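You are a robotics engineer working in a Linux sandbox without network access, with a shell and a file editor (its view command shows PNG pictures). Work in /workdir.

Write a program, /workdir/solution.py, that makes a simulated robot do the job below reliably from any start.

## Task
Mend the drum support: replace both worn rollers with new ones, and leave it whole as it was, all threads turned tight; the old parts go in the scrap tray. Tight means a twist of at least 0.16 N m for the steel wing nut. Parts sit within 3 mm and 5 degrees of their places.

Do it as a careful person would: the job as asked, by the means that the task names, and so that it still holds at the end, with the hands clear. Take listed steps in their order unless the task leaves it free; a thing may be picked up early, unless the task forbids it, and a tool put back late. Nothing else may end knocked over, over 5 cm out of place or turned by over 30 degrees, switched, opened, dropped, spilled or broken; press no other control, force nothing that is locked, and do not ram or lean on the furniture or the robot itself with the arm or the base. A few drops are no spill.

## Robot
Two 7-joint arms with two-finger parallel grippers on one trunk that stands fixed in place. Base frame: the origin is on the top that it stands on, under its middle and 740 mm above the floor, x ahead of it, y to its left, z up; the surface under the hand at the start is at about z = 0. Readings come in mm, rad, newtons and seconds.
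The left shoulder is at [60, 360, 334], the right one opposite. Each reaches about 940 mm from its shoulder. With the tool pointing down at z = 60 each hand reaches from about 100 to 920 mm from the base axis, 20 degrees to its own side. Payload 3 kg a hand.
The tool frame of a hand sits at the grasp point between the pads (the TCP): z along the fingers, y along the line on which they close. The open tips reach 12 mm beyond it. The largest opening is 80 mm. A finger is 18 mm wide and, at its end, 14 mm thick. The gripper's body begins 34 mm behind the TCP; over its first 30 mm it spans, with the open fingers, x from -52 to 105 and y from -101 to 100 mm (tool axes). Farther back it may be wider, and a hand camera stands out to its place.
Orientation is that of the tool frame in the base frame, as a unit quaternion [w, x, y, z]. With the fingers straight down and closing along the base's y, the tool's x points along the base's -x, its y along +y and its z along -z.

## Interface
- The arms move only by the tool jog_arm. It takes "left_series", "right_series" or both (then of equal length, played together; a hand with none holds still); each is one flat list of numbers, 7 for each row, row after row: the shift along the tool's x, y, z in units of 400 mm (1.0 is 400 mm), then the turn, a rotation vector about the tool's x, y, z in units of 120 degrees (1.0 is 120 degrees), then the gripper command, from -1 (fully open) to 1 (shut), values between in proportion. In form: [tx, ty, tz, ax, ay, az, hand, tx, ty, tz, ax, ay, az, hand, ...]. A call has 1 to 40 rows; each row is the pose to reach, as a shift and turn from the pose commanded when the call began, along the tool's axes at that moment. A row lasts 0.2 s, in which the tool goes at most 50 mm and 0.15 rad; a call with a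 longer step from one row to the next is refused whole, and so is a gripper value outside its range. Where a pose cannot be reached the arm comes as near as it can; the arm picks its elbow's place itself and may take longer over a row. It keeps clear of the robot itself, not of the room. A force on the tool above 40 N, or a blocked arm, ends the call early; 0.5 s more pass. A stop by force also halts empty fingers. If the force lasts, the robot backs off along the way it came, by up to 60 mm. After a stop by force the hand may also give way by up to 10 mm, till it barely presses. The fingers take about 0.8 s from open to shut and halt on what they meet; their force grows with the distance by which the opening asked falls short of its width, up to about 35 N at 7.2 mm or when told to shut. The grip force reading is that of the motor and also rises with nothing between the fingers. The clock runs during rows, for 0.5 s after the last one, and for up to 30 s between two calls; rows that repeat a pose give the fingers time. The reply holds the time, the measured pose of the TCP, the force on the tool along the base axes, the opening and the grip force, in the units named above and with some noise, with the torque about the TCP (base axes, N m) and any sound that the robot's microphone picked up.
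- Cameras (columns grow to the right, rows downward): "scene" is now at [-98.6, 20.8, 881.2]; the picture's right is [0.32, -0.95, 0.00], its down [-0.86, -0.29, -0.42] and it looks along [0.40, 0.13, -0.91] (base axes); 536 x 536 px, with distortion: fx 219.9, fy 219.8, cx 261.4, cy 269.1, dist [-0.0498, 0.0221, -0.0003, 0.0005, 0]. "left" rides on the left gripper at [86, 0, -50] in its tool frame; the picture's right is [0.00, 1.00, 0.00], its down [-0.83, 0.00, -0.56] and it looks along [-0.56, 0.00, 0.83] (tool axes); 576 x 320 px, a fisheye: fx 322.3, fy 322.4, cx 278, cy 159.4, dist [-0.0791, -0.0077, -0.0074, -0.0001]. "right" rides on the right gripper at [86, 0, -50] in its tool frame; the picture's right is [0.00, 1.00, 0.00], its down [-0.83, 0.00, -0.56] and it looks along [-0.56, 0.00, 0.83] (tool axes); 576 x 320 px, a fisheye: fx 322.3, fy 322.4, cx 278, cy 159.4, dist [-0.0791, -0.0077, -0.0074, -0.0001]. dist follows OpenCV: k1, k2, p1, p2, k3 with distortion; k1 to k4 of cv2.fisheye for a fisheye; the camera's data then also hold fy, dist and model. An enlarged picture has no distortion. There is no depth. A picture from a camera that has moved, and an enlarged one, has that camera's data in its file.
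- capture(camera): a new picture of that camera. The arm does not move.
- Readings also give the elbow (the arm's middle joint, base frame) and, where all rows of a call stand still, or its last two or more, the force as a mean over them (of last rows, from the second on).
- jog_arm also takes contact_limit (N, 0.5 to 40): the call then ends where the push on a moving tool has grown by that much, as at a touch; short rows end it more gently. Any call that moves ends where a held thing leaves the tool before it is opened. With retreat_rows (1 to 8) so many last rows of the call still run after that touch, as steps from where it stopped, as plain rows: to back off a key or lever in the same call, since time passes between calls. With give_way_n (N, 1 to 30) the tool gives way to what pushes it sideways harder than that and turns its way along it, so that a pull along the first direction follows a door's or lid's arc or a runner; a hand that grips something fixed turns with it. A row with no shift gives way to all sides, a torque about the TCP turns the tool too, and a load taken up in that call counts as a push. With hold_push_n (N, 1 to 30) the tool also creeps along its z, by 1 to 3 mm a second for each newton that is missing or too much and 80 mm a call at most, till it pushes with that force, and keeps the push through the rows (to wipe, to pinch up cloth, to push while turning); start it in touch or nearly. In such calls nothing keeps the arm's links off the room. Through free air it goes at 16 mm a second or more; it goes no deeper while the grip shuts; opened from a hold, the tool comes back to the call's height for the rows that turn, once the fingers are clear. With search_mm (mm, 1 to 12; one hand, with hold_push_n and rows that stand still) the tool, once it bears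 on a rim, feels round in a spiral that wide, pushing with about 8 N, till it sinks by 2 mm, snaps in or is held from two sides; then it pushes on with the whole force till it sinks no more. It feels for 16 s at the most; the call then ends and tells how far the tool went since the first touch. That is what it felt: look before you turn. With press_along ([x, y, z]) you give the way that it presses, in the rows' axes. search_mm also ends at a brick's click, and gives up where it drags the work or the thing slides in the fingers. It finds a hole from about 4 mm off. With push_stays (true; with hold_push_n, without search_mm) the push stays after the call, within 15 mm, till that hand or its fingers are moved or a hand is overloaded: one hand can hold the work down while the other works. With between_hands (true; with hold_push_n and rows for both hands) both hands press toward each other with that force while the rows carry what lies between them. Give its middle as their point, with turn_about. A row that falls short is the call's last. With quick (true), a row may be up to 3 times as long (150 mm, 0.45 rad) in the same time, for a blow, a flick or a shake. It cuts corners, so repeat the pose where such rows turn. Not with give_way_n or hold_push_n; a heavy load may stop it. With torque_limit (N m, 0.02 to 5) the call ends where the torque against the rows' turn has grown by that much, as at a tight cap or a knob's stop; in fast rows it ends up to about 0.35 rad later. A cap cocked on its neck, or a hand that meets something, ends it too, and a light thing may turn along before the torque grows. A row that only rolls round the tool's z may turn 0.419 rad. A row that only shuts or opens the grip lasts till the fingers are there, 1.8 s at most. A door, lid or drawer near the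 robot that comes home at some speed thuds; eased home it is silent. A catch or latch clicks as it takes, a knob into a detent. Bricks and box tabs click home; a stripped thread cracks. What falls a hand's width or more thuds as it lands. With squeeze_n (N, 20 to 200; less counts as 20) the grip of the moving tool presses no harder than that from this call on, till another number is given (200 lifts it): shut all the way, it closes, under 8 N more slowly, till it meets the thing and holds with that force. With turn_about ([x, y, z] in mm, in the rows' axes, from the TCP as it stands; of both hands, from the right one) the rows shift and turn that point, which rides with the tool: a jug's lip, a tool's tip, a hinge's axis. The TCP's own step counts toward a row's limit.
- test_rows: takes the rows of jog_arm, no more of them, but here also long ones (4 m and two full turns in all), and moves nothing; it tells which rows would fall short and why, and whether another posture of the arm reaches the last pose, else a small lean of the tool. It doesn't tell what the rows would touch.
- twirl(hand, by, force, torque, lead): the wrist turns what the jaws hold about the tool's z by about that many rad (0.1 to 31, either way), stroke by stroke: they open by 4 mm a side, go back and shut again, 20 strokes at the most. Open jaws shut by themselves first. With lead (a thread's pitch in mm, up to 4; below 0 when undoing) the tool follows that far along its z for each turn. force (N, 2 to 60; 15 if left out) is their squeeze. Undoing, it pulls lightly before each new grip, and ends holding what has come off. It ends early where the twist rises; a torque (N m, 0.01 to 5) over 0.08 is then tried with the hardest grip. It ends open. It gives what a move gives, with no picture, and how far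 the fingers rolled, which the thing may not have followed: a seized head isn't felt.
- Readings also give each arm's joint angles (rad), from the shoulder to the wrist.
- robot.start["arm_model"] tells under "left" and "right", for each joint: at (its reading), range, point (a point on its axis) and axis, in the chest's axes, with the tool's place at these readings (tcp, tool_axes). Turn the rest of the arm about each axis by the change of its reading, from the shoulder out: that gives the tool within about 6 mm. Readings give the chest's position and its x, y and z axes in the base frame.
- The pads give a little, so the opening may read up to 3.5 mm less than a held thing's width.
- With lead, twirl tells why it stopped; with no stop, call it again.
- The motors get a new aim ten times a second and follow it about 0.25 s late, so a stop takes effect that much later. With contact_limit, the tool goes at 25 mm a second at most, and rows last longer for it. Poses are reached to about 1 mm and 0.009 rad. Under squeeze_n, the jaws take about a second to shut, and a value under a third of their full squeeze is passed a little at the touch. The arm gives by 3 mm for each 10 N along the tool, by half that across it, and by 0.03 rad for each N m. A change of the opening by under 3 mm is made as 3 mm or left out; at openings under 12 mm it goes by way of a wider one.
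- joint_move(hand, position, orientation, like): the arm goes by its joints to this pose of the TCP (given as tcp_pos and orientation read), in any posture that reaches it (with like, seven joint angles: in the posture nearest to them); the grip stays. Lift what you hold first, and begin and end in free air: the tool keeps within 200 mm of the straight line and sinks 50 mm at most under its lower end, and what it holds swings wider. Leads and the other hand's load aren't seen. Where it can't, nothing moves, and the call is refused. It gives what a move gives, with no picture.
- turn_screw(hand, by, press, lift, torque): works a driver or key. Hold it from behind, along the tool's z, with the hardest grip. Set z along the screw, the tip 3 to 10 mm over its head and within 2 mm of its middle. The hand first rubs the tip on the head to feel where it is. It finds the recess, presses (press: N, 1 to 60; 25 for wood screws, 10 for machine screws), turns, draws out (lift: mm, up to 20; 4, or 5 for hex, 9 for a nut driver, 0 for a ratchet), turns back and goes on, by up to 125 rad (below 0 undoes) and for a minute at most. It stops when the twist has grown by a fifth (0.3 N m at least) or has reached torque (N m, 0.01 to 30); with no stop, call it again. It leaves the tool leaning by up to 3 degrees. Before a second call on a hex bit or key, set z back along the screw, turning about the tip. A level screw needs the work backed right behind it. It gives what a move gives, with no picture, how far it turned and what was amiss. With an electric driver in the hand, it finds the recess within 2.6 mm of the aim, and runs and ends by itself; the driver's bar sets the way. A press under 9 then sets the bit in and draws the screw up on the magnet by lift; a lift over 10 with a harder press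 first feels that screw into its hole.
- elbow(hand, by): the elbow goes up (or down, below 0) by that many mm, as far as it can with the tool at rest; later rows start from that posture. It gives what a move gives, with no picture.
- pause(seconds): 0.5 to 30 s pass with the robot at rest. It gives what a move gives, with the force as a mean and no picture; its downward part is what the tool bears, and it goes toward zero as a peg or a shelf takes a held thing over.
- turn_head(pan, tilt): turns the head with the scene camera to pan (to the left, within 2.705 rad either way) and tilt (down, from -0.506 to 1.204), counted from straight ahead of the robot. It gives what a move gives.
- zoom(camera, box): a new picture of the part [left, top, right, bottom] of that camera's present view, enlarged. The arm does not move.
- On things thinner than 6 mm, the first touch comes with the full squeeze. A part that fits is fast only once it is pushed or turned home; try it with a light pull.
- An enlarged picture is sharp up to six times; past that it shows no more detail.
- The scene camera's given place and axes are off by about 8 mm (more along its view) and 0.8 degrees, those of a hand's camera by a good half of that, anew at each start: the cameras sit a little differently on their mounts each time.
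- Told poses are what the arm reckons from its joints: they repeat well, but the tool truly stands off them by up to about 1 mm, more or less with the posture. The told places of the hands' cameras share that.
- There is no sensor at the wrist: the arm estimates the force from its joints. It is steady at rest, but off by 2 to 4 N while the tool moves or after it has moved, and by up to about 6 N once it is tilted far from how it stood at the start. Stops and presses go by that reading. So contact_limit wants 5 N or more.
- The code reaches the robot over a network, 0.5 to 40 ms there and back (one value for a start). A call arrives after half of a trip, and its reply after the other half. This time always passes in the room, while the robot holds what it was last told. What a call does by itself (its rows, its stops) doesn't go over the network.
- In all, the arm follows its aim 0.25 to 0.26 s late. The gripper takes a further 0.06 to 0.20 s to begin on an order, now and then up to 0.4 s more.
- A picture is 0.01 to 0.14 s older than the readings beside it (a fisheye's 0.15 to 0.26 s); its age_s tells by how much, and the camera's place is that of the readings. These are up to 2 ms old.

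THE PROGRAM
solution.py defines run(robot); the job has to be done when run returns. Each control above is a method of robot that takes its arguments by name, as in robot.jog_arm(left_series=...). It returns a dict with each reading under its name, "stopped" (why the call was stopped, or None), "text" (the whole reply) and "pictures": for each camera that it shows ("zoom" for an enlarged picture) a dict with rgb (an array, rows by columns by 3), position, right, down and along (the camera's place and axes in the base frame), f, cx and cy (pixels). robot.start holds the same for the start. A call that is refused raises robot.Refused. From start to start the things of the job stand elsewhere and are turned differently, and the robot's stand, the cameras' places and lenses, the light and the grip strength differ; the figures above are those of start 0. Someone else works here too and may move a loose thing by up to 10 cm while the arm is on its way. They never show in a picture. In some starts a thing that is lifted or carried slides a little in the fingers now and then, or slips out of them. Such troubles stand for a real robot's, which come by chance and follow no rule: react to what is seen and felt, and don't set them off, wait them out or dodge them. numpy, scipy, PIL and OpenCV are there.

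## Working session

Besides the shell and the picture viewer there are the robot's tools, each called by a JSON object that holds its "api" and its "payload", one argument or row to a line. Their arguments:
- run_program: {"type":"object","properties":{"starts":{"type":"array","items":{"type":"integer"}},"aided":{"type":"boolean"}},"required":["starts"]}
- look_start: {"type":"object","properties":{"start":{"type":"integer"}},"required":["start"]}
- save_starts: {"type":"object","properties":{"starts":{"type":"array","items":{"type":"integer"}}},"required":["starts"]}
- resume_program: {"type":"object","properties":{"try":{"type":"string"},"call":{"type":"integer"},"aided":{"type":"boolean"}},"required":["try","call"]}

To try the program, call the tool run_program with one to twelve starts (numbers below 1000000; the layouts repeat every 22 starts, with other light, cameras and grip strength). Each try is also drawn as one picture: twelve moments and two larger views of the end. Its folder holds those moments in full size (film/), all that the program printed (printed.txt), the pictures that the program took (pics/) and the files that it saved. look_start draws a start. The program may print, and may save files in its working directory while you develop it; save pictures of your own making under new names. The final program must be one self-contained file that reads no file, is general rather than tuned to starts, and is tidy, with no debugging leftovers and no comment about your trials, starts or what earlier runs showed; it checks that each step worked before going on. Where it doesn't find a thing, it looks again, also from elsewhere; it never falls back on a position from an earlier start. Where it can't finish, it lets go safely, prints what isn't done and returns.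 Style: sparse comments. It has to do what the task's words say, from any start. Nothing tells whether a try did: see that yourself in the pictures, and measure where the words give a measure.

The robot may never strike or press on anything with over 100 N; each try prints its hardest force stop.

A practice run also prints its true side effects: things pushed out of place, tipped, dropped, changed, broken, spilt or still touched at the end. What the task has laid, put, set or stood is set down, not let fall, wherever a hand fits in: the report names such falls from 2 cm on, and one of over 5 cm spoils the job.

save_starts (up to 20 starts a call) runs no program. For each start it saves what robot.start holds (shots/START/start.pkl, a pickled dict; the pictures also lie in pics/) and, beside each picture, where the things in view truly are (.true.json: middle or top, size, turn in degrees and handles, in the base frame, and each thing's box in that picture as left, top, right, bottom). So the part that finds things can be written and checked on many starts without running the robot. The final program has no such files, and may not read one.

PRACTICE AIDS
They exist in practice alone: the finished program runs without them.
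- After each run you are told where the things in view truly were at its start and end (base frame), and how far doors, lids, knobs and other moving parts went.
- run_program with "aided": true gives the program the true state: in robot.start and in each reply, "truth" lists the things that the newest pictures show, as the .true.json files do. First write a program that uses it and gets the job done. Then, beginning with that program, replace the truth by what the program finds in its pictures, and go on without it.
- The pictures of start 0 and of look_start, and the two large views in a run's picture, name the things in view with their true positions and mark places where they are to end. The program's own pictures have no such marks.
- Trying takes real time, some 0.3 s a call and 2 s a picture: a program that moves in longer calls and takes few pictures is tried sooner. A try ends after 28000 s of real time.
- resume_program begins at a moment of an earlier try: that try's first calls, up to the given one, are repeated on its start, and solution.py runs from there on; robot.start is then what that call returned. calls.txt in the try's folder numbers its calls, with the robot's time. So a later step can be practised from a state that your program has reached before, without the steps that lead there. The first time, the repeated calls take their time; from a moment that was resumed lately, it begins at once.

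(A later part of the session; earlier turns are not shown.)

View /tmp/a.png

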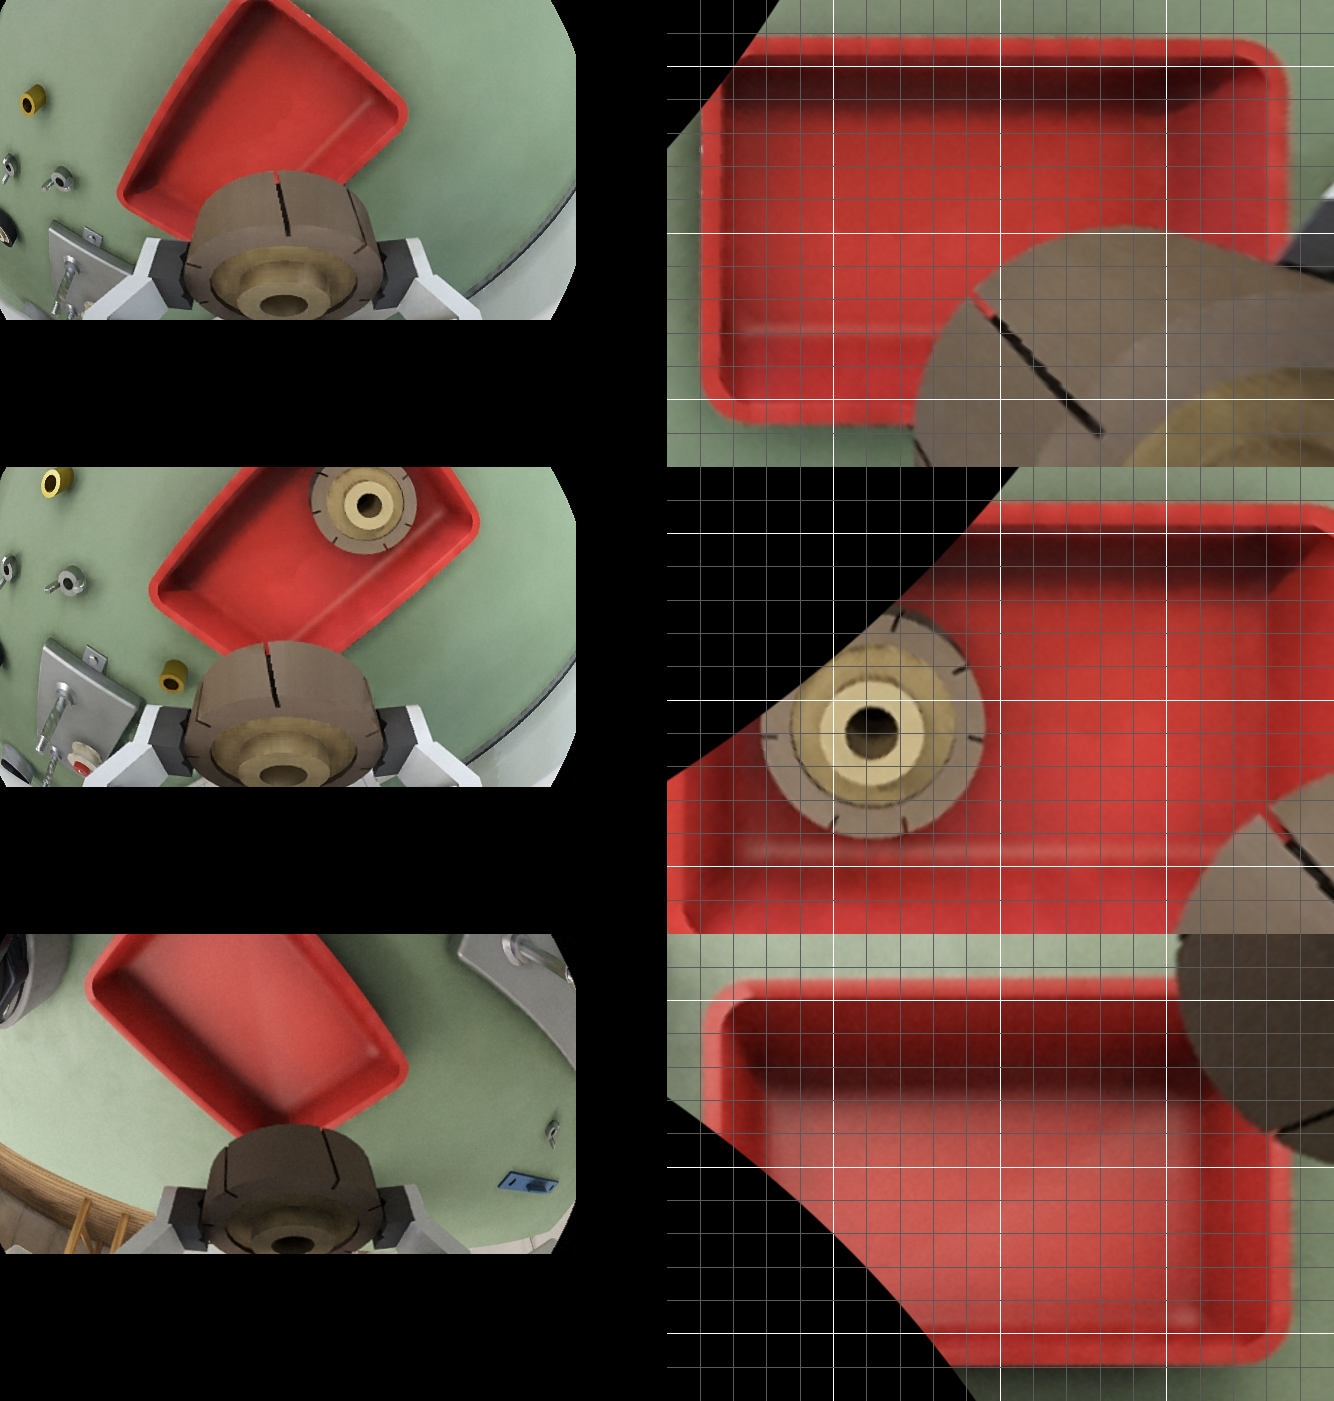

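```bash
cd /workdir && ls -la . src src_v1 dev runs | head -120 && wc -l src/*.py
```

```text
.:
total 100
drwxr-xr-x  9 agent agent  4096 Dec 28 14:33 .
drwxr-xr-x 22 root  root   4096 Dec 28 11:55 ..
drwxr-xr-x  2 agent agent  4096 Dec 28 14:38 dev
-rw-r--r--  1 agent agent  1123 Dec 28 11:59 dev_cam.py
-rw-r--r--  1 agent agent   419 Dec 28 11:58 mont.py
drwxr-xr-x  2 agent agent  4096 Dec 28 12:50 pics
drwxr-xr-x 29 agent agent  4096 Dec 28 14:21 runs
drwxr-xr-x 44 agent agent  4096 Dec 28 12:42 shots
-rw-r--r--  1 agent agent 53170 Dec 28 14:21 solution.py
drwxr-xr-x  2 agent agent  4096 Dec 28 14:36 src
drwxr-xr-x  2 agent agent  4096 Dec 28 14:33 src_v1
drwxr-xr-x  3 agent agent  4096 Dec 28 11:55 start0
-rw-r--r--  1 agent agent   574 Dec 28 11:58 tools_layouts.py

dev:
total 128
drwxr-xr-x 2 agent agent 4096 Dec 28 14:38 .
drwxr-xr-x 9 agent agent 4096 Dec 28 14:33 ..
-rw-r--r-- 1 agent agent  857 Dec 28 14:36 cal.py
-rw-r--r-- 1 agent agent  904 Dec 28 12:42 col.py
-rw-r--r-- 1 agent agent 2038 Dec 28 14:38 col2.py
-rw-r--r-- 1 agent agent  778 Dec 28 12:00 e1.py
-rw-r--r-- 1 agent agent  941 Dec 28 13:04 e10.py
-rw-r--r-- 1 agent agent 1219 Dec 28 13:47 e11.py
-rw-r--r-- 1 agent agent 2842 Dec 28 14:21 e12.py
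-rw-r--r-- 1 agent agent 1574 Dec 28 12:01 e2.py
-rw-r--r-- 1 agent agent  741 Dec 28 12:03 e3.py
-rw-r--r-- 1 agent agent 1463 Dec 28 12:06 e4.py
-rw-r--r-- 1 agent agent 1856 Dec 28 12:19 e5.py
-rw-r--r-- 1 agent agent  934 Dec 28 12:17 e6.py
-rw-r--r-- 1 agent agent  848 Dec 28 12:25 e7.py
-rw-r--r-- 1 agent agent 1645 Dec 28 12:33 e8.py
-rw-r--r-- 1 agent agent 2336 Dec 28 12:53 e9.py
-rw-r--r-- 1 agent agent 2023 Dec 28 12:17 kin.py
-rw-r--r-- 1 agent agent  526 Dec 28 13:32 lg.py
-rw-r--r-- 1 agent agent 4425 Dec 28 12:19 lib0.py
-rw-r--r-- 1 agent agent 1282 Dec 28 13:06 meas1.py
-rw-r--r-- 1 agent agent 1280 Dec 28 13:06 meas2.py
-rw-r--r-- 1 agent agent 1412 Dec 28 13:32 meas3.py
-rw-r--r-- 1 agent agent 5014 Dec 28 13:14 mock.py
-rw-r--r-- 1 agent agent 1967 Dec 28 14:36 near.py
-rw-r--r-- 1 agent agent 1760 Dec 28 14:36 pv.py
-rw-r--r-- 1 agent agent 1940 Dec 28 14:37 shapefit.py
-rw-r--r-- 1 agent agent  787 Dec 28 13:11 t1.py
-rw-r--r-- 1 agent agent 1031 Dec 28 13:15 t2.py
-rw-r--r-- 1 agent agent  397 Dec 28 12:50 tv.py

runs:
total 116
drwxr-xr-x 29 agent agent 4096 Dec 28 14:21 .
drwxr-xr-x  9 agent agent 4096 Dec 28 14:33 ..
drwxr-xr-x  4 agent agent 4096 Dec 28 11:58 003_start9
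drwxr-xr-x  4 agent agent 4096 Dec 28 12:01 004_start0
drwxr-xr-x  4 agent agent 4096 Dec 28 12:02 005_start0
drwxr-xr-x  4 agent agent 4096 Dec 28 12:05 006_start0
drwxr-xr-x  4 agent agent 4096 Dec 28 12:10 007_start0
drwxr-xr-x  4 agent agent 4096 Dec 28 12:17 008_start0
drwxr-xr-x  4 agent agent 4096 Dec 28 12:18 009_start0
drwxr-xr-x  4 agent agent 4096 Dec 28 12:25 010_start0
drwxr-xr-x  4 agent agent 4096 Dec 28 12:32 011_start0
drwxr-xr-x  4 agent agent 4096 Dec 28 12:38 012_start0
drwxr-xr-x  4 agent agent 4096 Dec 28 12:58 014_start0
drwxr-xr-x  4 agent agent 4096 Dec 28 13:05 015_start20
drwxr-xr-x  4 agent agent 4096 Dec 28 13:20 016_start0
drwxr-xr-x  4 agent agent 4096 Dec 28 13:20 016_start5
drwxr-xr-x  4 agent agent 4096 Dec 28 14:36 017_start0
drwxr-xr-x  4 agent agent 4096 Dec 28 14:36 017_start5
drwxr-xr-x  4 agent agent 4096 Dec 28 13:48 018_start12
drwxr-xr-x  4 agent agent 4096 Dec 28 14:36 019_start0
drwxr-xr-x  4 agent agent 4096 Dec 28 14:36 019_start1
drwxr-xr-x  4 agent agent 4096 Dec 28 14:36 019_start12
drwxr-xr-x  4 agent agent 4096 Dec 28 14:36 019_start14
drwxr-xr-x  4 agent agent 4096 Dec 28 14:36 019_start2
drwxr-xr-x  4 agent agent 4096 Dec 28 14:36 019_start4
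drwxr-xr-x  4 agent agent 4096 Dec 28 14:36 020_start21
drwxr-xr-x  4 agent agent 4096 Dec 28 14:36 020_start3
drwxr-xr-x  4 agent agent 4096 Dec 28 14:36 020_start6
drwxr-xr-x  4 agent agent 4096 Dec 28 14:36 020_start7

src:
total 92
drwxr-xr-x 2 agent agent  4096 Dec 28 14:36 .
drwxr-xr-x 9 agent agent  4096 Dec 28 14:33 ..
-rw-r--r-- 1 agent agent 13809 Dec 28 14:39 a_core.py
-rw-r--r-- 1 agent agent  8533 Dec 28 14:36 b_arms.py
-rw-r--r-- 1 agent agent  8196 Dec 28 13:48 b_plan.py
-rw-r--r-- 1 agent agent 13729 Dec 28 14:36 c_view.py
-rw-r--r-- 1 agent agent 18318 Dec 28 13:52 d_job.py
-rw-r--r-- 1 agent agent  7736 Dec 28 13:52 t_eyes.py

src_v1:
total 64
drwxr-xr-x 2 agent agent  4096 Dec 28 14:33 .
drwxr-xr-x 9 agent agent  4096 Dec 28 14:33 ..
-rw-r--r-- 1 agent agent 16269 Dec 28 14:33 a_core.py
-rw-r--r-- 1 agent agent  8196 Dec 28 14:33 b_plan.py
-rw-r--r-- 1 agent agent 18318 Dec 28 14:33 d_job.py
-rw-r--r-- 1 agent agent  7736 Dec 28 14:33 t_eyes.py
  342 src/a_core.py
  170 src/b_arms.py
  162 src/b_plan.py
  244 src/c_view.py
  410 src/d_job.py
  147 src/t_eyes.py
 1475 total
```

```bash
cd /workdir && cat src/a_core.py
```

```text
"""Mend the drum support: swap its two worn rollers for new ones and put it together again.

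Lengths are in mm and angles in rad, in the base frame. A hand's pose is (x, y, z, yaw, lean):
the hand camera looks along yaw, and with lean the hand's body tips that way.
"""
import copy
import math
from collections import namedtuple

import cv2
import numpy as np
from scipy.optimize import least_squares
from scipy.spatial.transform import Rotation

PI = math.pi
UP = np.array([0.0, 0.0, 1.0])
HALF_SPAN = 90.0
PLATE_TOP = 18.0
STUD_TOP = 96.7
THREAD_PITCH = 1.5
CRUISE = 135.0
FLAT = PI / 8  # between a nut's wings and the flats of its hub


class Trouble(Exception):
    """The job cannot go on."""


class Setback(Trouble):
    """A step failed in a way that another attempt may mend."""


def wrap(angle, period=2 * PI):
    return (angle + period / 2) % period - period / 2


def unit(vectors):
    return vectors / (np.linalg.norm(vectors, axis=-1, keepdims=True) + 1e-12)


def heading(yaw):
    yaw = np.asarray(yaw, float)
    return np.stack([np.cos(yaw), np.sin(yaw), np.zeros_like(yaw)], -1)


def spin(yaw):
    return np.stack([heading(yaw), heading(np.asarray(yaw) + PI / 2), np.broadcast_to(UP, heading(yaw).shape)], -1)


def rotation(vector):
    return Rotation.from_rotvec(vector).as_matrix()


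def tool_axes(pose):
    pose = np.asarray(pose, float)
    ahead, side = heading(pose[..., 3]), heading(pose[..., 3] + PI / 2)
    c, s = np.cos(pose[..., 4:5]), np.sin(pose[..., 4:5])
    return np.stack([s * UP - c * ahead, side, -s * ahead - c * UP], -1)


def at_height(pose, z):
    pose = np.array(pose, float)
    pose[..., 2] = z
    return pose


def flat_distance(a, b):
    return np.linalg.norm(np.asarray(a)[..., :2] - np.asarray(b)[..., :2], axis=-1)


def stride(a, b, step, turn):
    return max(np.linalg.norm(b[:3] - a[:3]) / step, np.linalg.norm(b[3:] - a[3:]) / turn)


def between(a, b, step, turn):
    count = max(1, math.ceil(stride(a, b, step, turn) - 1e-6))
    return a + (b - a) * np.linspace(0, 1, count + 1)[1:, None]


def grid(*axes):
    return np.stack(np.meshgrid(*axes, indexing="ij"), -1).reshape(-1, len(axes))


def span(limit, step):
    return np.arange(-(limit // step), limit // step + 1) * float(step)


# ---------------------------------------------------------------- solids, as distance functions

def prism(centre, z0, z1, half=(0.0, 0.0), yaw=0.0, radius=0.0):
    """An upright box, grown sideways by radius."""
    c, s = math.cos(yaw), math.sin(yaw)

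    def distance(points):
        x, y, z = points[..., 0] - centre[0], points[..., 1] - centre[1], points[..., 2]
        x, y = np.abs(c * x + s * y) - half[0], np.abs(c * y - s * x) - half[1]
        return corner(corner(x, y) - radius, np.maximum(z - z1, z0 - z))
    return distance


def corner(a, b):
    return np.sqrt(np.maximum(a, 0) ** 2 + np.maximum(b, 0) ** 2) + np.minimum(np.maximum(a, b), 0)


def tube(inner, outer, z0, z1):
    def distance(points):
        r, z = np.sqrt(points[..., 0] ** 2 + points[..., 1] ** 2), points[..., 2]
        return corner(np.maximum(inner - r, r - outer), np.maximum(z0 - z, z - z1))
    return distance


def rod(a, b, radius):
    a, b = np.array(a, float), np.array(b, float)

    def distance(points):
        t = np.clip((points - a) @ (b - a) / max((b - a) @ (b - a), 1e-9), 0, 1)
        return np.linalg.norm(points - a - t[..., None] * (b - a), axis=-1) - radius
    return distance


def union(*solids):
    return lambda points: np.min([solid(points) for solid in solids], 0)


def placed(solid, place, axes=np.eye(3)):
    place, axes = np.array(place, float), np.array(axes)
    return lambda points: solid((points - place) @ axes)


def clearance(solids, points, radii=0.0):
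    """The least gap between the solids and each set of points."""
    gap = np.full(points.shape[:-2], 500.0)
    for solid in solids:
        gap = np.minimum(gap, (solid(points) - radii).min(-1))
    return gap


def unblocked(solid, points, eye, steps):
    return solid(points[..., None, :] + unit(eye - points)[..., None, :] * steps[:, None]).min(-1) > -0.25


def shell(x, y, z, step):
    """Points on the surface of a box."""
    axes = [np.linspace(lo, hi, math.ceil((hi - lo) / step) + 1) for lo, hi in (x, y, z)]
    points = grid(*axes)
    return points[((points == points.min(0)) | (points == points.max(0))).any(1)]


def hand_points(opening, step):
    h = opening / 2
    finger = np.vstack([shell((-9, 9), (h, h + 14), (-8, 12), step * 0.7),
                        shell((-10, 10), (h + 9, h + 20), (-18, -18), step),
                        shell((-10, 10), (h + 13, h + 27), (-34, -28), step)])
    return np.vstack([finger, finger * (1, -1, 1),
                      shell((-19, 19), (-101, 101), (-50, -34), step),
                      shell((-26, 26), (-102, 102), (-150, -70), step * 2.5),
                      shell((-52, -26), (-17, 17), (-90, -44), step),
                      shell((74, 110), (-14, 14), (-88, -46), step * 1.5),
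                      shell((30, 74), (-14, 14), (-90, -74), step * 2)])


def hand_solid(opening):
    """What of the hand stands in its own camera's way."""
    h = opening / 2
    side = union(prism((0, h + 8), -9, 12.5, (9.5, 8)), prism((0, h + 17), -36, -9, (11, 12)),
                 prism((0, 0), -70, -33, (20, 102)))
    return lambda points: side(np.where((False, True, False), np.abs(points), points))


def trunk_solids():
    solids = [prism((0, 0), 0, 55, radius=50), prism((20, 0), 45, 98, (52, 30)),
              prism((-70, 0), 0, 200, (65, 40)), rod((-15, 0, 90), (-100, 0, 850), 34)]
    for y in (-360, 360):
        solids += [prism((30, y), 0, 30, (105, 100)), prism((60, y), 0, 400, radius=75)]
    return solids


# ---------------------------------------------------------------- shapes

class Shape:
    """A thing in its own frame: its solid, and the edges that it shows, as points with tangents."""

    def __init__(self, solid, lines, walls=(), step=2.0):
        """lines are chains of corners; walls are upright cylinders, each (radius, z0, z1)."""
        self.solid, self.lines, self.walls = solid, lines, walls
        points, tangents = [], []
        for line in lines:
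            sides = np.diff(line, axis=0)
            run = np.concatenate([[0], np.linalg.norm(sides, axis=1).cumsum()])
            count = max(1, round(run[-1] / step))
            marks = (np.arange(count) + 0.5) * run[-1] / count
            side = np.searchsorted(run, marks) - 1
            tangents.append(unit(sides)[side])
            points.append(line[side] + tangents[-1] * (marks - run[side])[:, None])
        self.points = np.vstack(points)
        self.flanks = np.array([(radius, z, side) for radius, z0, z1 in walls for side in (-1, 1)
                                for z in np.arange(z0 + step / 2, z1, step)]).reshape(-1, 3)
        self.tangents = np.vstack([*tangents, np.tile(UP, (len(self.flanks), 1))])
        self.middle = UP * (self.points[:, 2].min() + self.points[:, 2].max()) / 2
        self.radius = np.linalg.norm(self.points - self.middle, axis=1).max()
        self.steps = np.geomspace(1, 1.5 * np.ptp(self.points[:, 2]) + 5, 12 + int(self.radius / 6))

    def edges(self, eyes):
        """For each place of the eye: the edge points, and which of them the shape itself does not hide."""
        radius, z, side = self.flanks.T
        away = np.maximum(np.hypot(eyes[:, :1], eyes[:, 1:2]), 1e-6)
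        angles = np.arctan2(eyes[:, 1:2], eyes[:, :1]) + side * np.arccos(np.minimum(radius / away, 1))
        points = np.concatenate([np.tile(self.points, (len(eyes), 1, 1)),
                                 heading(angles) * radius[:, None] + UP * z[:, None]], 1)
        return points, unblocked(self.solid, points, eyes[:, None], self.steps)


def rings(radii, heights):
    return [heading(np.linspace(0, 2 * PI, 61)) * radius + UP * z for radius in radii for z in heights]


def rectangles(x, y, heights):
    return [np.array([(x, y, z), (-x, y, z), (-x, -y, z), (x, -y, z), (x, y, z)], float) for z in heights]


def nut_shape():
    profile = np.array([(9, 3.2), (14.8, 5.5), (20.5, 11), (21.4, 19), (18.4, 22), (13.2, 21.1), (9.6, 11.1), (7.3, 4.4), (9, 3.2)])
    outward = unit(np.diff(profile, axis=0)[:, ::-1] * (1, -1))

    def wings(points):
        flat = np.stack([np.abs(points[..., 0]), points[..., 2]], -1)
        return corner((flat @ outward.T - (profile[1:] * outward).sum(1)).max(-1), np.abs(points[..., 1]) - 1.9)
    faces = [np.insert(profile * (x, 1), 1, y, 1) for x in (-1, 1) for y in (-1.9, 1.9)]
    return Shape(union(tube(5.3, 11, 0, 10.3), wings), rings((5.3, 11), (0, 10.3)) + faces, [(11, 0, 10.3)])


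def bar_shape(x=112, y=14, h=5, rx=36, ry=3, rh=20, hole=7):
    holes = [ring + (x, 0, 0) for ring in rings([hole], (0, h)) for x in (-HALF_SPAN, HALF_SPAN)]
    rib = [np.array([(-rx, y, h), (rx, y, h), (rx, y, rh), (-rx, y, rh), (-rx, y, h)], float) for y in (-ry, ry)]
    ends = [np.array([(x, -ry, z), (x, ry, z)], float) for x in (-rx, rx) for z in (h, rh)]
    return Shape(union(prism((0, 0), 0, h, (x, y)), prism((0, 0), 0, rh, (rx, ry))), rectangles(x, y, (0, h)) + holes + rib + ends, step=3)


def roller_shape():
    solid = union(tube(21.4, 29, 5, 25), tube(6.7, 29, 9, 21), tube(6.7, 13, 0, 30))
    return Shape(solid, rings((21.4, 29), (5, 25)) + rings((6.7, 13), (0, 30)), [(29, 5, 25)], step=3)


def sleeve_shape():
    return Shape(tube(6.6, 10.5, 0, 18), rings((6.6, 10.5), (0, 18)), [(10.5, 0, 18)], step=1.5)


# grip: height of the TCP over the part's foot; seat: height of that foot on the support.
Kind = namedtuple("Kind", "name shape tint reach height grip width opening lean seat round")
NUT = Kind("wing nut", nut_shape(), "steel", 22.0, 22.0, 14.5, 19.7, 48.0, 0.0, 81.0, False)
BAR = Kind("tie bar", bar_shape(), "blue", 113.0, 20.0, 19.0, 5.8, 24.0, 0.0, 76.0, False)
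SLEEVE = Kind("sleeve", sleeve_shape(), "brass", 10.5, 18.0, 15.0, 20.3, 42.0, 0.0, 58.0, True)
WORN = Kind("worn roller", roller_shape(), "brown", 29.0, 30.0, 23.0, 57.4, 74.0, math.radians(38), 28.0, True)
NEW = WORN._replace(name="new roller", tint="black")


def upright(kind):
    return kind._replace(lean=0.0) if kind.lean else kind


def stack_shape():
    """One end of the whole support, about its post, with x pointing outward."""
    layers = [(kind.shape, UP * kind.seat - (HALF_SPAN * (kind is BAR), 0, 0)) for kind in (WORN, SLEEVE, BAR, NUT)]
    lines = [line + place for shape, place in layers for line in shape.lines] + rings([4], [STUD_TOP])
    walls = [(radius, z0 + place[2], z1 + place[2]) for shape, place in layers for radius, z0, z1 in shape.walls]
    solid = union(tube(-9, 5, 0, STUD_TOP), *(placed(shape.solid, place) for shape, place in layers))
    stack = Shape(solid, lines, walls, step=3)
    near = np.concatenate([stack.points[:, 0] > -50, np.ones(len(stack.flanks), bool)])
    stack.points, stack.tangents, stack.radius = stack.points[near[:len(stack.points)]], stack.tangents[near], 62.0
    return stack


# ---------------------------------------------------------------- things

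class Part:
    def __init__(self, kind, place, yaw=0.0, post=None):
        """place is the middle of its foot; post is where it sits on the support, if it does."""
        self.kind, self.place, self.axes, self.post = kind, np.array(place, float), spin(yaw), post

    @property
    def yaw(self):
        return math.atan2(self.axes[1, 0], self.axes[0, 0])

    @property
    def tilt(self):
        return math.acos(np.clip(self.axes[2, 2], -1, 1))

    @property
    def centre(self):
        return self.place + self.axes @ self.kind.shape.middle

    def solid(self):
        return placed(self.kind.shape.solid, self.place, self.axes)

    def points(self):
        return self.place + self.kind.shape.points @ self.axes.T


class Support:
    def __init__(self, centre, yaw):
        """The idler pulley lies to the left of yaw."""
        self.centre, self.yaw = np.array([centre[0], centre[1], 0.0]), yaw

    def post(self, index):
        """Posts are 0 and 1; 0.5 is the middle between them."""
        return self.centre + heading(self.yaw) * HALF_SPAN * (2 * index - 1)

    def solids(self):
        side = heading(self.yaw + PI / 2)
        return [prism(self.centre + 17 * side, 0, PLATE_TOP, (130, 55), self.yaw),
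                prism(self.centre + 17 * side, 0, 7, (152, 12), self.yaw),
                prism(self.centre + 45 * side, 26, 48, radius=22), prism(self.centre + 45 * side, 0, 59, radius=11),
                prism(self.post(0), 0, STUD_TOP, radius=5), prism(self.post(1), 0, STUD_TOP, radius=5)]


class Tray:
    FLOOR, RIM = 4.0, 35.0

    def __init__(self, centre, yaw):
        self.centre, self.yaw = np.array([centre[0], centre[1], 0.0]), yaw

    def solid(self):
        outer = prism(self.centre, 0, self.RIM, (85, 55), self.yaw)
        inner = prism(self.centre, -99, 999, (72, 42), self.yaw, 6)
        return lambda points: np.maximum(outer(points), -inner(points))

    def holds(self, place):
        return bool((np.abs((place - self.centre) @ spin(self.yaw))[:2] < (60, 30)).all())


class Leaflet:
    WIDTH, DEPTH, HEIGHT, SLOPE = 420.0, 193.0, 265.0, math.radians(28)

    def __init__(self, foot, yaw):
        """foot is the middle of the sheet's lower edge; the sheet leans back to the left of yaw."""
        self.foot, self.yaw = np.array([foot[0], foot[1], 0.0]), yaw

    def solid(self):
        back = heading(self.yaw + PI / 2)
        box = prism(self.foot + back * self.DEPTH / 2, 0, self.HEIGHT, (self.WIDTH / 2, self.DEPTH / 2), self.yaw, 10)
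        front = UP * math.sin(self.SLOPE) - back * math.cos(self.SLOPE)
        return lambda points: np.maximum(box(points), (points - self.foot) @ front - 10)
```

```bash
cd /workdir && cat src/b_arms.py src/b_plan.py
```

```text
# ---------------------------------------------------------------- arms

class Chain:
    """Kinematics of one arm, for many poses at once."""

    def __init__(self, model, chest):
        self.rest, self.limits = np.array(model["at"]), np.array(model["range"])
        self.pivots = np.array(model["point"]) + chest
        self.axes = np.array(model["axis"]) / np.linalg.norm(model["axis"], axis=1)[:, None]
        self.tcp, self.tool = np.array(model["tcp"]) + chest, np.array(model["tool_axes"]).T
        self.shoulder = self.pivots[0]
        self.senses = np.sign(self.axes[[0, 6], 2])

    def forward(self, joints):
        turn, shift = np.tile(np.eye(3), (len(joints), 1, 1)), np.zeros((len(joints), 3))
        pivots, axes = [], []
        for i, (pivot, axis) in enumerate(zip(self.pivots, self.axes)):
            pivots.append(turn @ pivot + shift)
            axes.append(turn @ axis)
            k = np.cross(np.eye(3), axis)
            angle = (joints[:, i] - self.rest[i])[:, None, None]
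            turn = turn @ (np.eye(3) + np.sin(angle) * k + (1 - np.cos(angle)) * (k @ k))
            shift = pivots[-1] - turn @ pivot
        return turn @ self.tcp + shift, turn @ self.tool, np.stack(pivots, 1), np.stack(axes, 1)

    def azimuth(self, points):
        return np.arctan2(points[..., 1] - self.shoulder[1], points[..., 0] - self.shoulder[0])

    def yaw_of(self, joints):
        return joints[[0, 6]] @ self.senses

    def joints_for(self, poses):
        """Joint angles with the elbow upright, and which of the poses they do reach."""
        goal, axes = poses[:, :3], tool_axes(poses)
        azimuth = self.azimuth(goal - 200 * axes[..., 2])
        joints = np.tile([0.0, 0.3, 0.0, 2.2, 0.0, 0.6, 0.0], (len(poses), 1))
        joints[:, 0], joints[:, 6] = azimuth * self.senses[0], (poses[:, 3] - azimuth) * self.senses[1]
        free = [0, 1, 3, 4, 5, 6]
        for _ in range(14):
            tcp, tool, pivots, hinges = self.forward(joints)
            twist = np.cross(tool.swapaxes(1, 2), axes.swapaxes(1, 2)).sum(1) / 2
            error = np.hstack([(goal - tcp) / 300, twist])
            reached = np.abs(error).max(1) < 0.003
            if reached.all():
                break
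            jacobian = np.concatenate([np.cross(hinges, tcp[:, None] - pivots) / 300, hinges], 2)[:, free]
            step = np.linalg.solve(jacobian @ jacobian.swapaxes(1, 2) + 1e-3 * np.eye(6), jacobian @ error[..., None])
            joints[:, free] += step[..., 0] / np.maximum(1, np.abs(step).max(1) / 0.5)
        return joints, reached

    def solve(self, poses):
        """For each pose, the room left in the tightest joint and the middles of balls that cover the links."""
        joints, reached = self.joints_for(poses)
        room = np.minimum(joints - self.limits[:, 0], self.limits[:, 1] - joints)
        room[:, 3] = np.minimum(2 * room[:, 3], joints[:, 3] - 0.85)
        return np.where(reached, room.min(1), -1.0), self.balls(joints)

    def balls(self, joints):
        tcp, tool, pivots, hinges = self.forward(joints)
        forearm = pivots[:, 3, None] + (pivots[:, 4] - pivots[:, 3])[:, None] * np.linspace(0, 1, 7)[:, None]
        across = 68 * hinges[:, 5, None]
        neck = tcp[:, None] - tool[:, None, :, 2] * np.array([150, 195, 235])[:, None]
        return np.concatenate([forearm, forearm[:, 4:] + across, forearm[:, 4:] - across, neck], 1)


class Arm:
    def __init__(self, robot, name):
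        self.robot, self.name = robot, name
        self.chain = Chain(robot.start["arm_model"][name], np.array(robot.start["chest position"]))
        self.load, self.parked = None, False
        self.read(robot.start)
        self.resync()
        self.opening = self.width

    def read(self, reply):
        w, x, y, z = reply[self.name + "_orientation"]
        self.tcp = np.array(reply[self.name + "_tcp_pos"], float)
        self.axes = Rotation.from_quat([x, y, z, w]).as_matrix()
        self.joints = np.array(reply[self.name + "_joint angles"], float)
        self.width = reply[self.name + "_gripper_width"]
        self.stopped = reply.get("stopped")

    def resync(self):
        """Take the measured pose for the commanded one, as the robot does after a stop."""
        near = self.chain.yaw_of(self.joints)
        yaw = near + wrap(math.atan2(self.axes[1, 1], self.axes[0, 1]) - PI / 2 - near)
        self.pose = np.array([*self.tcp, yaw, math.asin(self.axes[2, 0])])
        self.aim, self.aim_axes = self.tcp.copy(), self.axes.copy()

    def trim(self):
        """In free air, draw the reckoned command toward the readings."""
        error = self.tcp - self.aim
        self.aim += error * (1.0 if np.linalg.norm(error) > 1.8 else 0.3)
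        twist = Rotation.from_matrix(self.axes @ self.aim_axes.T).as_rotvec()
        gain = 1.0 if np.linalg.norm(twist) > 0.025 else 0.25
        self.aim_axes = Rotation.from_rotvec(twist * gain).as_matrix() @ self.aim_axes

    def series(self, poses, openings):
        shifts = (poses[:, :3] - self.aim) @ self.aim_axes / 400
        turns = Rotation.from_matrix(self.aim_axes.T @ tool_axes(poses)).as_rotvec()
        for before, turn in zip(turns, turns[1:]):
            if np.linalg.norm(turn - before) > PI:
                turn *= 1 - 2 * PI / np.linalg.norm(turn)
        grips = np.clip(1 - np.broadcast_to(openings, len(poses)) / 40, -1, 1)
        return {self.name + "_series": np.column_stack([shifts, turns / (2 * PI / 3), grips]).ravel().tolist()}

    def play(self, poses, openings, **options):
        """One jog through the poses. True if it ran to its end."""
        poses = np.array(poses, float)
        self.opening = float(np.ravel(openings)[-1])
        reply = self.robot.jog_arm(**self.series(poses, openings), **options)
        self.read(reply)
        if "out of reach" in reply["text"]:
            self.resync()
            raise Setback(f"the {self.name} arm fell short of a pose")
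        if self.stopped and "on the row's line" in self.stopped:
            way = poses[-1, :3] - self.aim
            self.aim = self.aim + way * ((self.tcp - self.aim) @ way) / max(way @ way, 1e-9)
            self.pose = np.array([*self.aim, *poses[-1, 3:]])
            self.aim_axes = tool_axes(self.pose)
        elif self.stopped or "hold_push_n" in options:
            self.resync()
        else:
            self.pose, self.aim, self.aim_axes = poses[-1], poses[-1, :3].copy(), tool_axes(poses[-1])
        return not self.stopped

    def move(self, *goals, opening=None, step=35.0, turn=0.12, rest=0, **options):
        """Go through the goals on straight lines. True if nothing stopped the hand."""
        stops = [self.pose, *(np.array(goal, float) for goal in goals)]
        rows = np.vstack([between(a, b, step, turn) for a, b in zip(stops, stops[1:])] + [stops[-1]] * rest)
        while len(rows):
            wide = np.linalg.norm(rows[:40, 3:] - self.pose[3:], axis=1) > 3.0
            count = wide.argmax() if wide.any() else len(wide)
            if not self.play(rows[:count], self.opening if opening is None else opening, **options):
                return False
            rows = rows[count:]
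        return True

    def grip(self, opening):
        self.move(self.pose, opening=opening)

    def feel_down(self, z, step=2.0, limit=5.0):
        """Lower the hand to z. True if it touched something on the way."""
        return not self.move(at_height(self.pose, z), step=step, contact_limit=limit)

    def in_reach(self, goals):
        stops = [self.pose, *goals]
        rows = np.vstack([between(a, b, 150, 1.0) for a, b in zip(stops, stops[1:])])[:40]
        try:
            text = self.robot.test_rows(**self.series(rows, self.opening))["text"]
        except self.robot.Refused as e:
            print('   refused', e)
            return True
        if "fall short" in text: print('   test', self.pose.round(2), np.round(goals, 2).tolist(), self.joints, text[:300])
        return "fall short" not in text

    def raise_elbow(self):
        if abs(self.joints[2]) > 0.3:
            try:
                self.read(self.robot.elbow(hand=self.name, by=200))
            except self.robot.Refused:
                return
            self.trim()

    def solids(self):
        tcp, tool, pivots, _ = (value[0] for value in self.chain.forward(self.joints[None]))
        return [rod(pivots[0], pivots[0], 135), rod(pivots[0], pivots[3], 80), rod(pivots[3], pivots[4], 70),
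                rod(tcp - 200 * tool[:, 2], tcp - 70 * tool[:, 2], 110)]


# ---------------------------------------------------------------- planning

class OutOfReach(Setback):
    """This arm has no clear way to the pose."""


class Room:
    """What is known of the table, and the ways for the arms among the things on it."""

    def __init__(self, arms):
        self.arms = arms
        self.support = self.tray = self.leaflet = None
        self.parts, self.trunk = [], trunk_solids()
        self.ground = np.zeros((0, 4))  # x, y, bare radius, distance from the table's edge
        self.random = np.random.default_rng(0)

    def other(self, arm):
        return self.arms[1 - self.arms.index(arm)]

    def solids(self, ignore=()):
        held = [arm.load for arm in self.arms]
        things = [part for part in self.parts if part not in ignore and part not in held] + [self.tray, self.leaflet]
        return self.support.solids() + [thing.solid() for thing in things if thing]

    def check(self, arm, poses, body, solids):
        """Joint room and least gap for each pose."""
        room, balls = arm.chain.solve(poses)
        gap = np.full(len(poses), -99.0)
        live = room > 0
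        if live.any():
            points = poses[live, None, :3] + body @ tool_axes(poses[live]).swapaxes(1, 2)
            # The arm swings its own elbow away from the trunk, so the links need less room there.
            gap[live] = np.min([clearance(solids + self.trunk, points), clearance(solids, balls[live], 68),
                                clearance(self.trunk, balls[live], 15)], 0)
        return room, gap

    def rank(self, arm, poses, opening, ignore=(), bonus=0.0):
        """The poses that the hand can come down to, best first."""
        solids = self.solids(ignore)
        room, gap = self.check(arm, poses, hand_points(opening, 9), solids)
        score = np.broadcast_to(bonus, len(poses)) - 1.5 * np.abs(poses[:, 3] - arm.pose[3])
        keep = (room > 0.06) & (gap > 1.5)
        poses, room, gap, score = poses[keep], room[keep], gap[keep], score[keep]
        if not len(poses):
            return poses
        room_above, gap_above = self.check(arm, at_height(poses, CRUISE), hand_points(opening, 25), solids)
        room = np.minimum(room, room_above)
        score = score + 3 * np.minimum(gap, 8) + 0.5 * np.minimum(gap, 30) + 0.3 * np.minimum(gap_above, 40)
        order = np.argsort(-score - 40 * np.minimum(room, 0.4))
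        return poses[order][((room > 0.06) & (gap_above > 8))[order]]

    def routes(self, arm, goal):
        """Clear ways from where the hand is to the goal, short ones first."""
        body = hand_points(arm.opening, 30)
        if arm.load:
            outline = arm.load.points() - UP * arm.load.kind.grip
            body = np.vstack([body, outline @ tool_axes([0, 0, 0, 0, arm.pose[4]])])
        solids = self.solids() + self.other(arm).solids()
        start = arm.pose
        room, gap = self.check(arm, np.array([start, goal]), body, solids)
        need = min(25.0, gap[room > 0].min(initial=99) - 3)

        def clear(*goals):
            stops = [start, *goals]
            poses = np.vstack([between(a, b, 25, 0.2) for a, b in zip(stops, stops[1:])])
            rooms, gaps = self.check(arm, poses, body, solids)
            tight = ~((rooms > 0.02) & (gaps > need))
            return not tight[0 if room[0] > 0.02 else min(3, len(poses) - 1):].any()

        if clear(goal):
            yield [goal]
        for spread in (0.5, 1.0, 2.0):
            vias = start + (goal - start) * self.random.random((150, 5))
            vias += self.random.normal(size=(150, 5)) * (110, 110, 70, 0.3, 0) * spread
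            vias[:, 2] = np.clip(vias[:, 2], CRUISE, 560)
            rooms, gaps = self.check(arm, vias, body, solids)
            vias = vias[(rooms > 0.15) & (gaps > 35)]
            for via in sorted(vias, key=lambda via: stride(start, via, 1, 0.01) + stride(via, goal, 1, 0.01))[:25]:
                if clear(via, goal):
                    yield [via, goal]
        for z in (330, 420):
            high = [at_height(start, max(z, start[2])), at_height(goal, max(z, goal[2])), goal]
            if clear(*high):
                yield high

    def travel(self, arm, poses, opening=None):
        """Bring the hand over the first of the poses that the robot can reach, and return that pose."""
        if arm.pose[2] < CRUISE - 3:
            arm.move(at_height(arm.pose, CRUISE), step=20)
        arm.raise_elbow()
        tried = []
        for pose in poses:
            if len(tried) == 8:
                break
            if any(stride(pose, other, 15, 0.3) < 1 for other in tried):
                continue
            tried.append(pose)
            for _, goals in zip(range(2), self.routes(arm, at_height(pose, max(CRUISE, pose[2])))):
                if arm.in_reach([*goals, pose]):
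                    arm.parked = False
                    if not arm.move(*goals, opening=opening, rest=2):
                        raise Setback(f"the {arm.name} arm was stopped on its way: {arm.stopped}")
                    arm.trim()
                    return np.array(pose)
        raise OutOfReach(f"the {arm.name} arm finds no way to its next place")

    def park(self, arm):
        """Lift the hand out of the other's way and out of the head's sight."""
        if arm.parked:
            return
        spots = self.ground[np.abs(flat_distance(self.ground, arm.chain.shoulder) - 385) < 25]
        apart = np.minimum(flat_distance(spots, self.support.centre), flat_distance(spots, self.other(arm).chain.shoulder))
        azimuth = arm.chain.azimuth(spots)
        order = np.argsort(-apart - 6 * np.minimum(spots[:, 3], 170) + 900 * np.maximum(np.abs(azimuth) - 1, 0))
        poses = np.column_stack([spots[:, :2], np.full(len(spots), 500), azimuth, np.zeros(len(spots))])
        self.travel(arm, poses[order])
        arm.parked = True

    def engage(self, arm):
        self.park(self.other(arm))

    def bare_spots(self, part, arms):
        """Places on the table for a part that these arms reach, best first."""
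        spots = self.ground[(self.ground[:, 2] > min(part.kind.reach, 30) + 12) & (self.ground[:, 3] > 90)]
        reach = {arm: np.abs(flat_distance(spots, arm.chain.shoulder) - 525) < 200 for arm in self.arms}
        wanted = np.all([reach[arm] for arm in arms], 0)
        shared = np.all(list(reach.values()), 0)[wanted]
        places = np.column_stack([spots[wanted, :2], np.zeros(wanted.sum())])
        outline = places[:, None] + part.points() @ spin(part.yaw).T
        space = clearance(self.solids([part]) + self.trunk, outline)
        if self.leaflet:
            space = np.minimum(space, clearance([self.leaflet.solid()], outline) - 40)
        score = 5 * np.minimum(space, 60) - flat_distance(places, self.support.centre) - 80 * shared
        chosen = []
        for i in np.argsort(-score):
            if space[i] > 22 and len(chosen) < 30 and all(flat_distance(places[i], place) > 40 for place in chosen):
                under = self.ground[flat_distance(outline[i, :, None], self.ground).argmin(1)]
                if under[:, 2].min() > 0 and under[:, 3].min() > 45:
                    chosen.append(places[i])
        return chosen


def stances(place, kind, yaws=None):
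    """Poses of the hand in which it holds a part of that kind with its foot at place."""
    yaws = np.arange(-5.0, 5.0, PI / 24) if yaws is None else np.array(yaws, float)
    points = place + UP * kind.grip + heading(yaws) * (2.0 if kind.lean else 0.0)
    return np.column_stack([points, yaws, np.full(len(yaws), kind.lean)])


def outlooks(point, heights):
    """Poses in which the hand's camera sees the point, and how far each has it from the best view."""
    yaw, ahead, side, z = grid(np.arange(-5.0, 5.0, PI / 8), [0, 25, 50], [-60, -30, 0, 30, 60], heights).T
    places = point * (1, 1, 0) - heading(yaw) * ahead[:, None] - heading(yaw + PI / 2) * side[:, None] + UP * z[:, None]
    return np.column_stack([places, yaw, 0 * yaw]), np.hypot(ahead, side)


def turns_of(yaw, period):
    """The yaws that equal yaw but for that period."""
    yaws = wrap(yaw, period) + period * np.arange(-3, 4)
    return yaws[np.abs(yaws) < 5.2]
```

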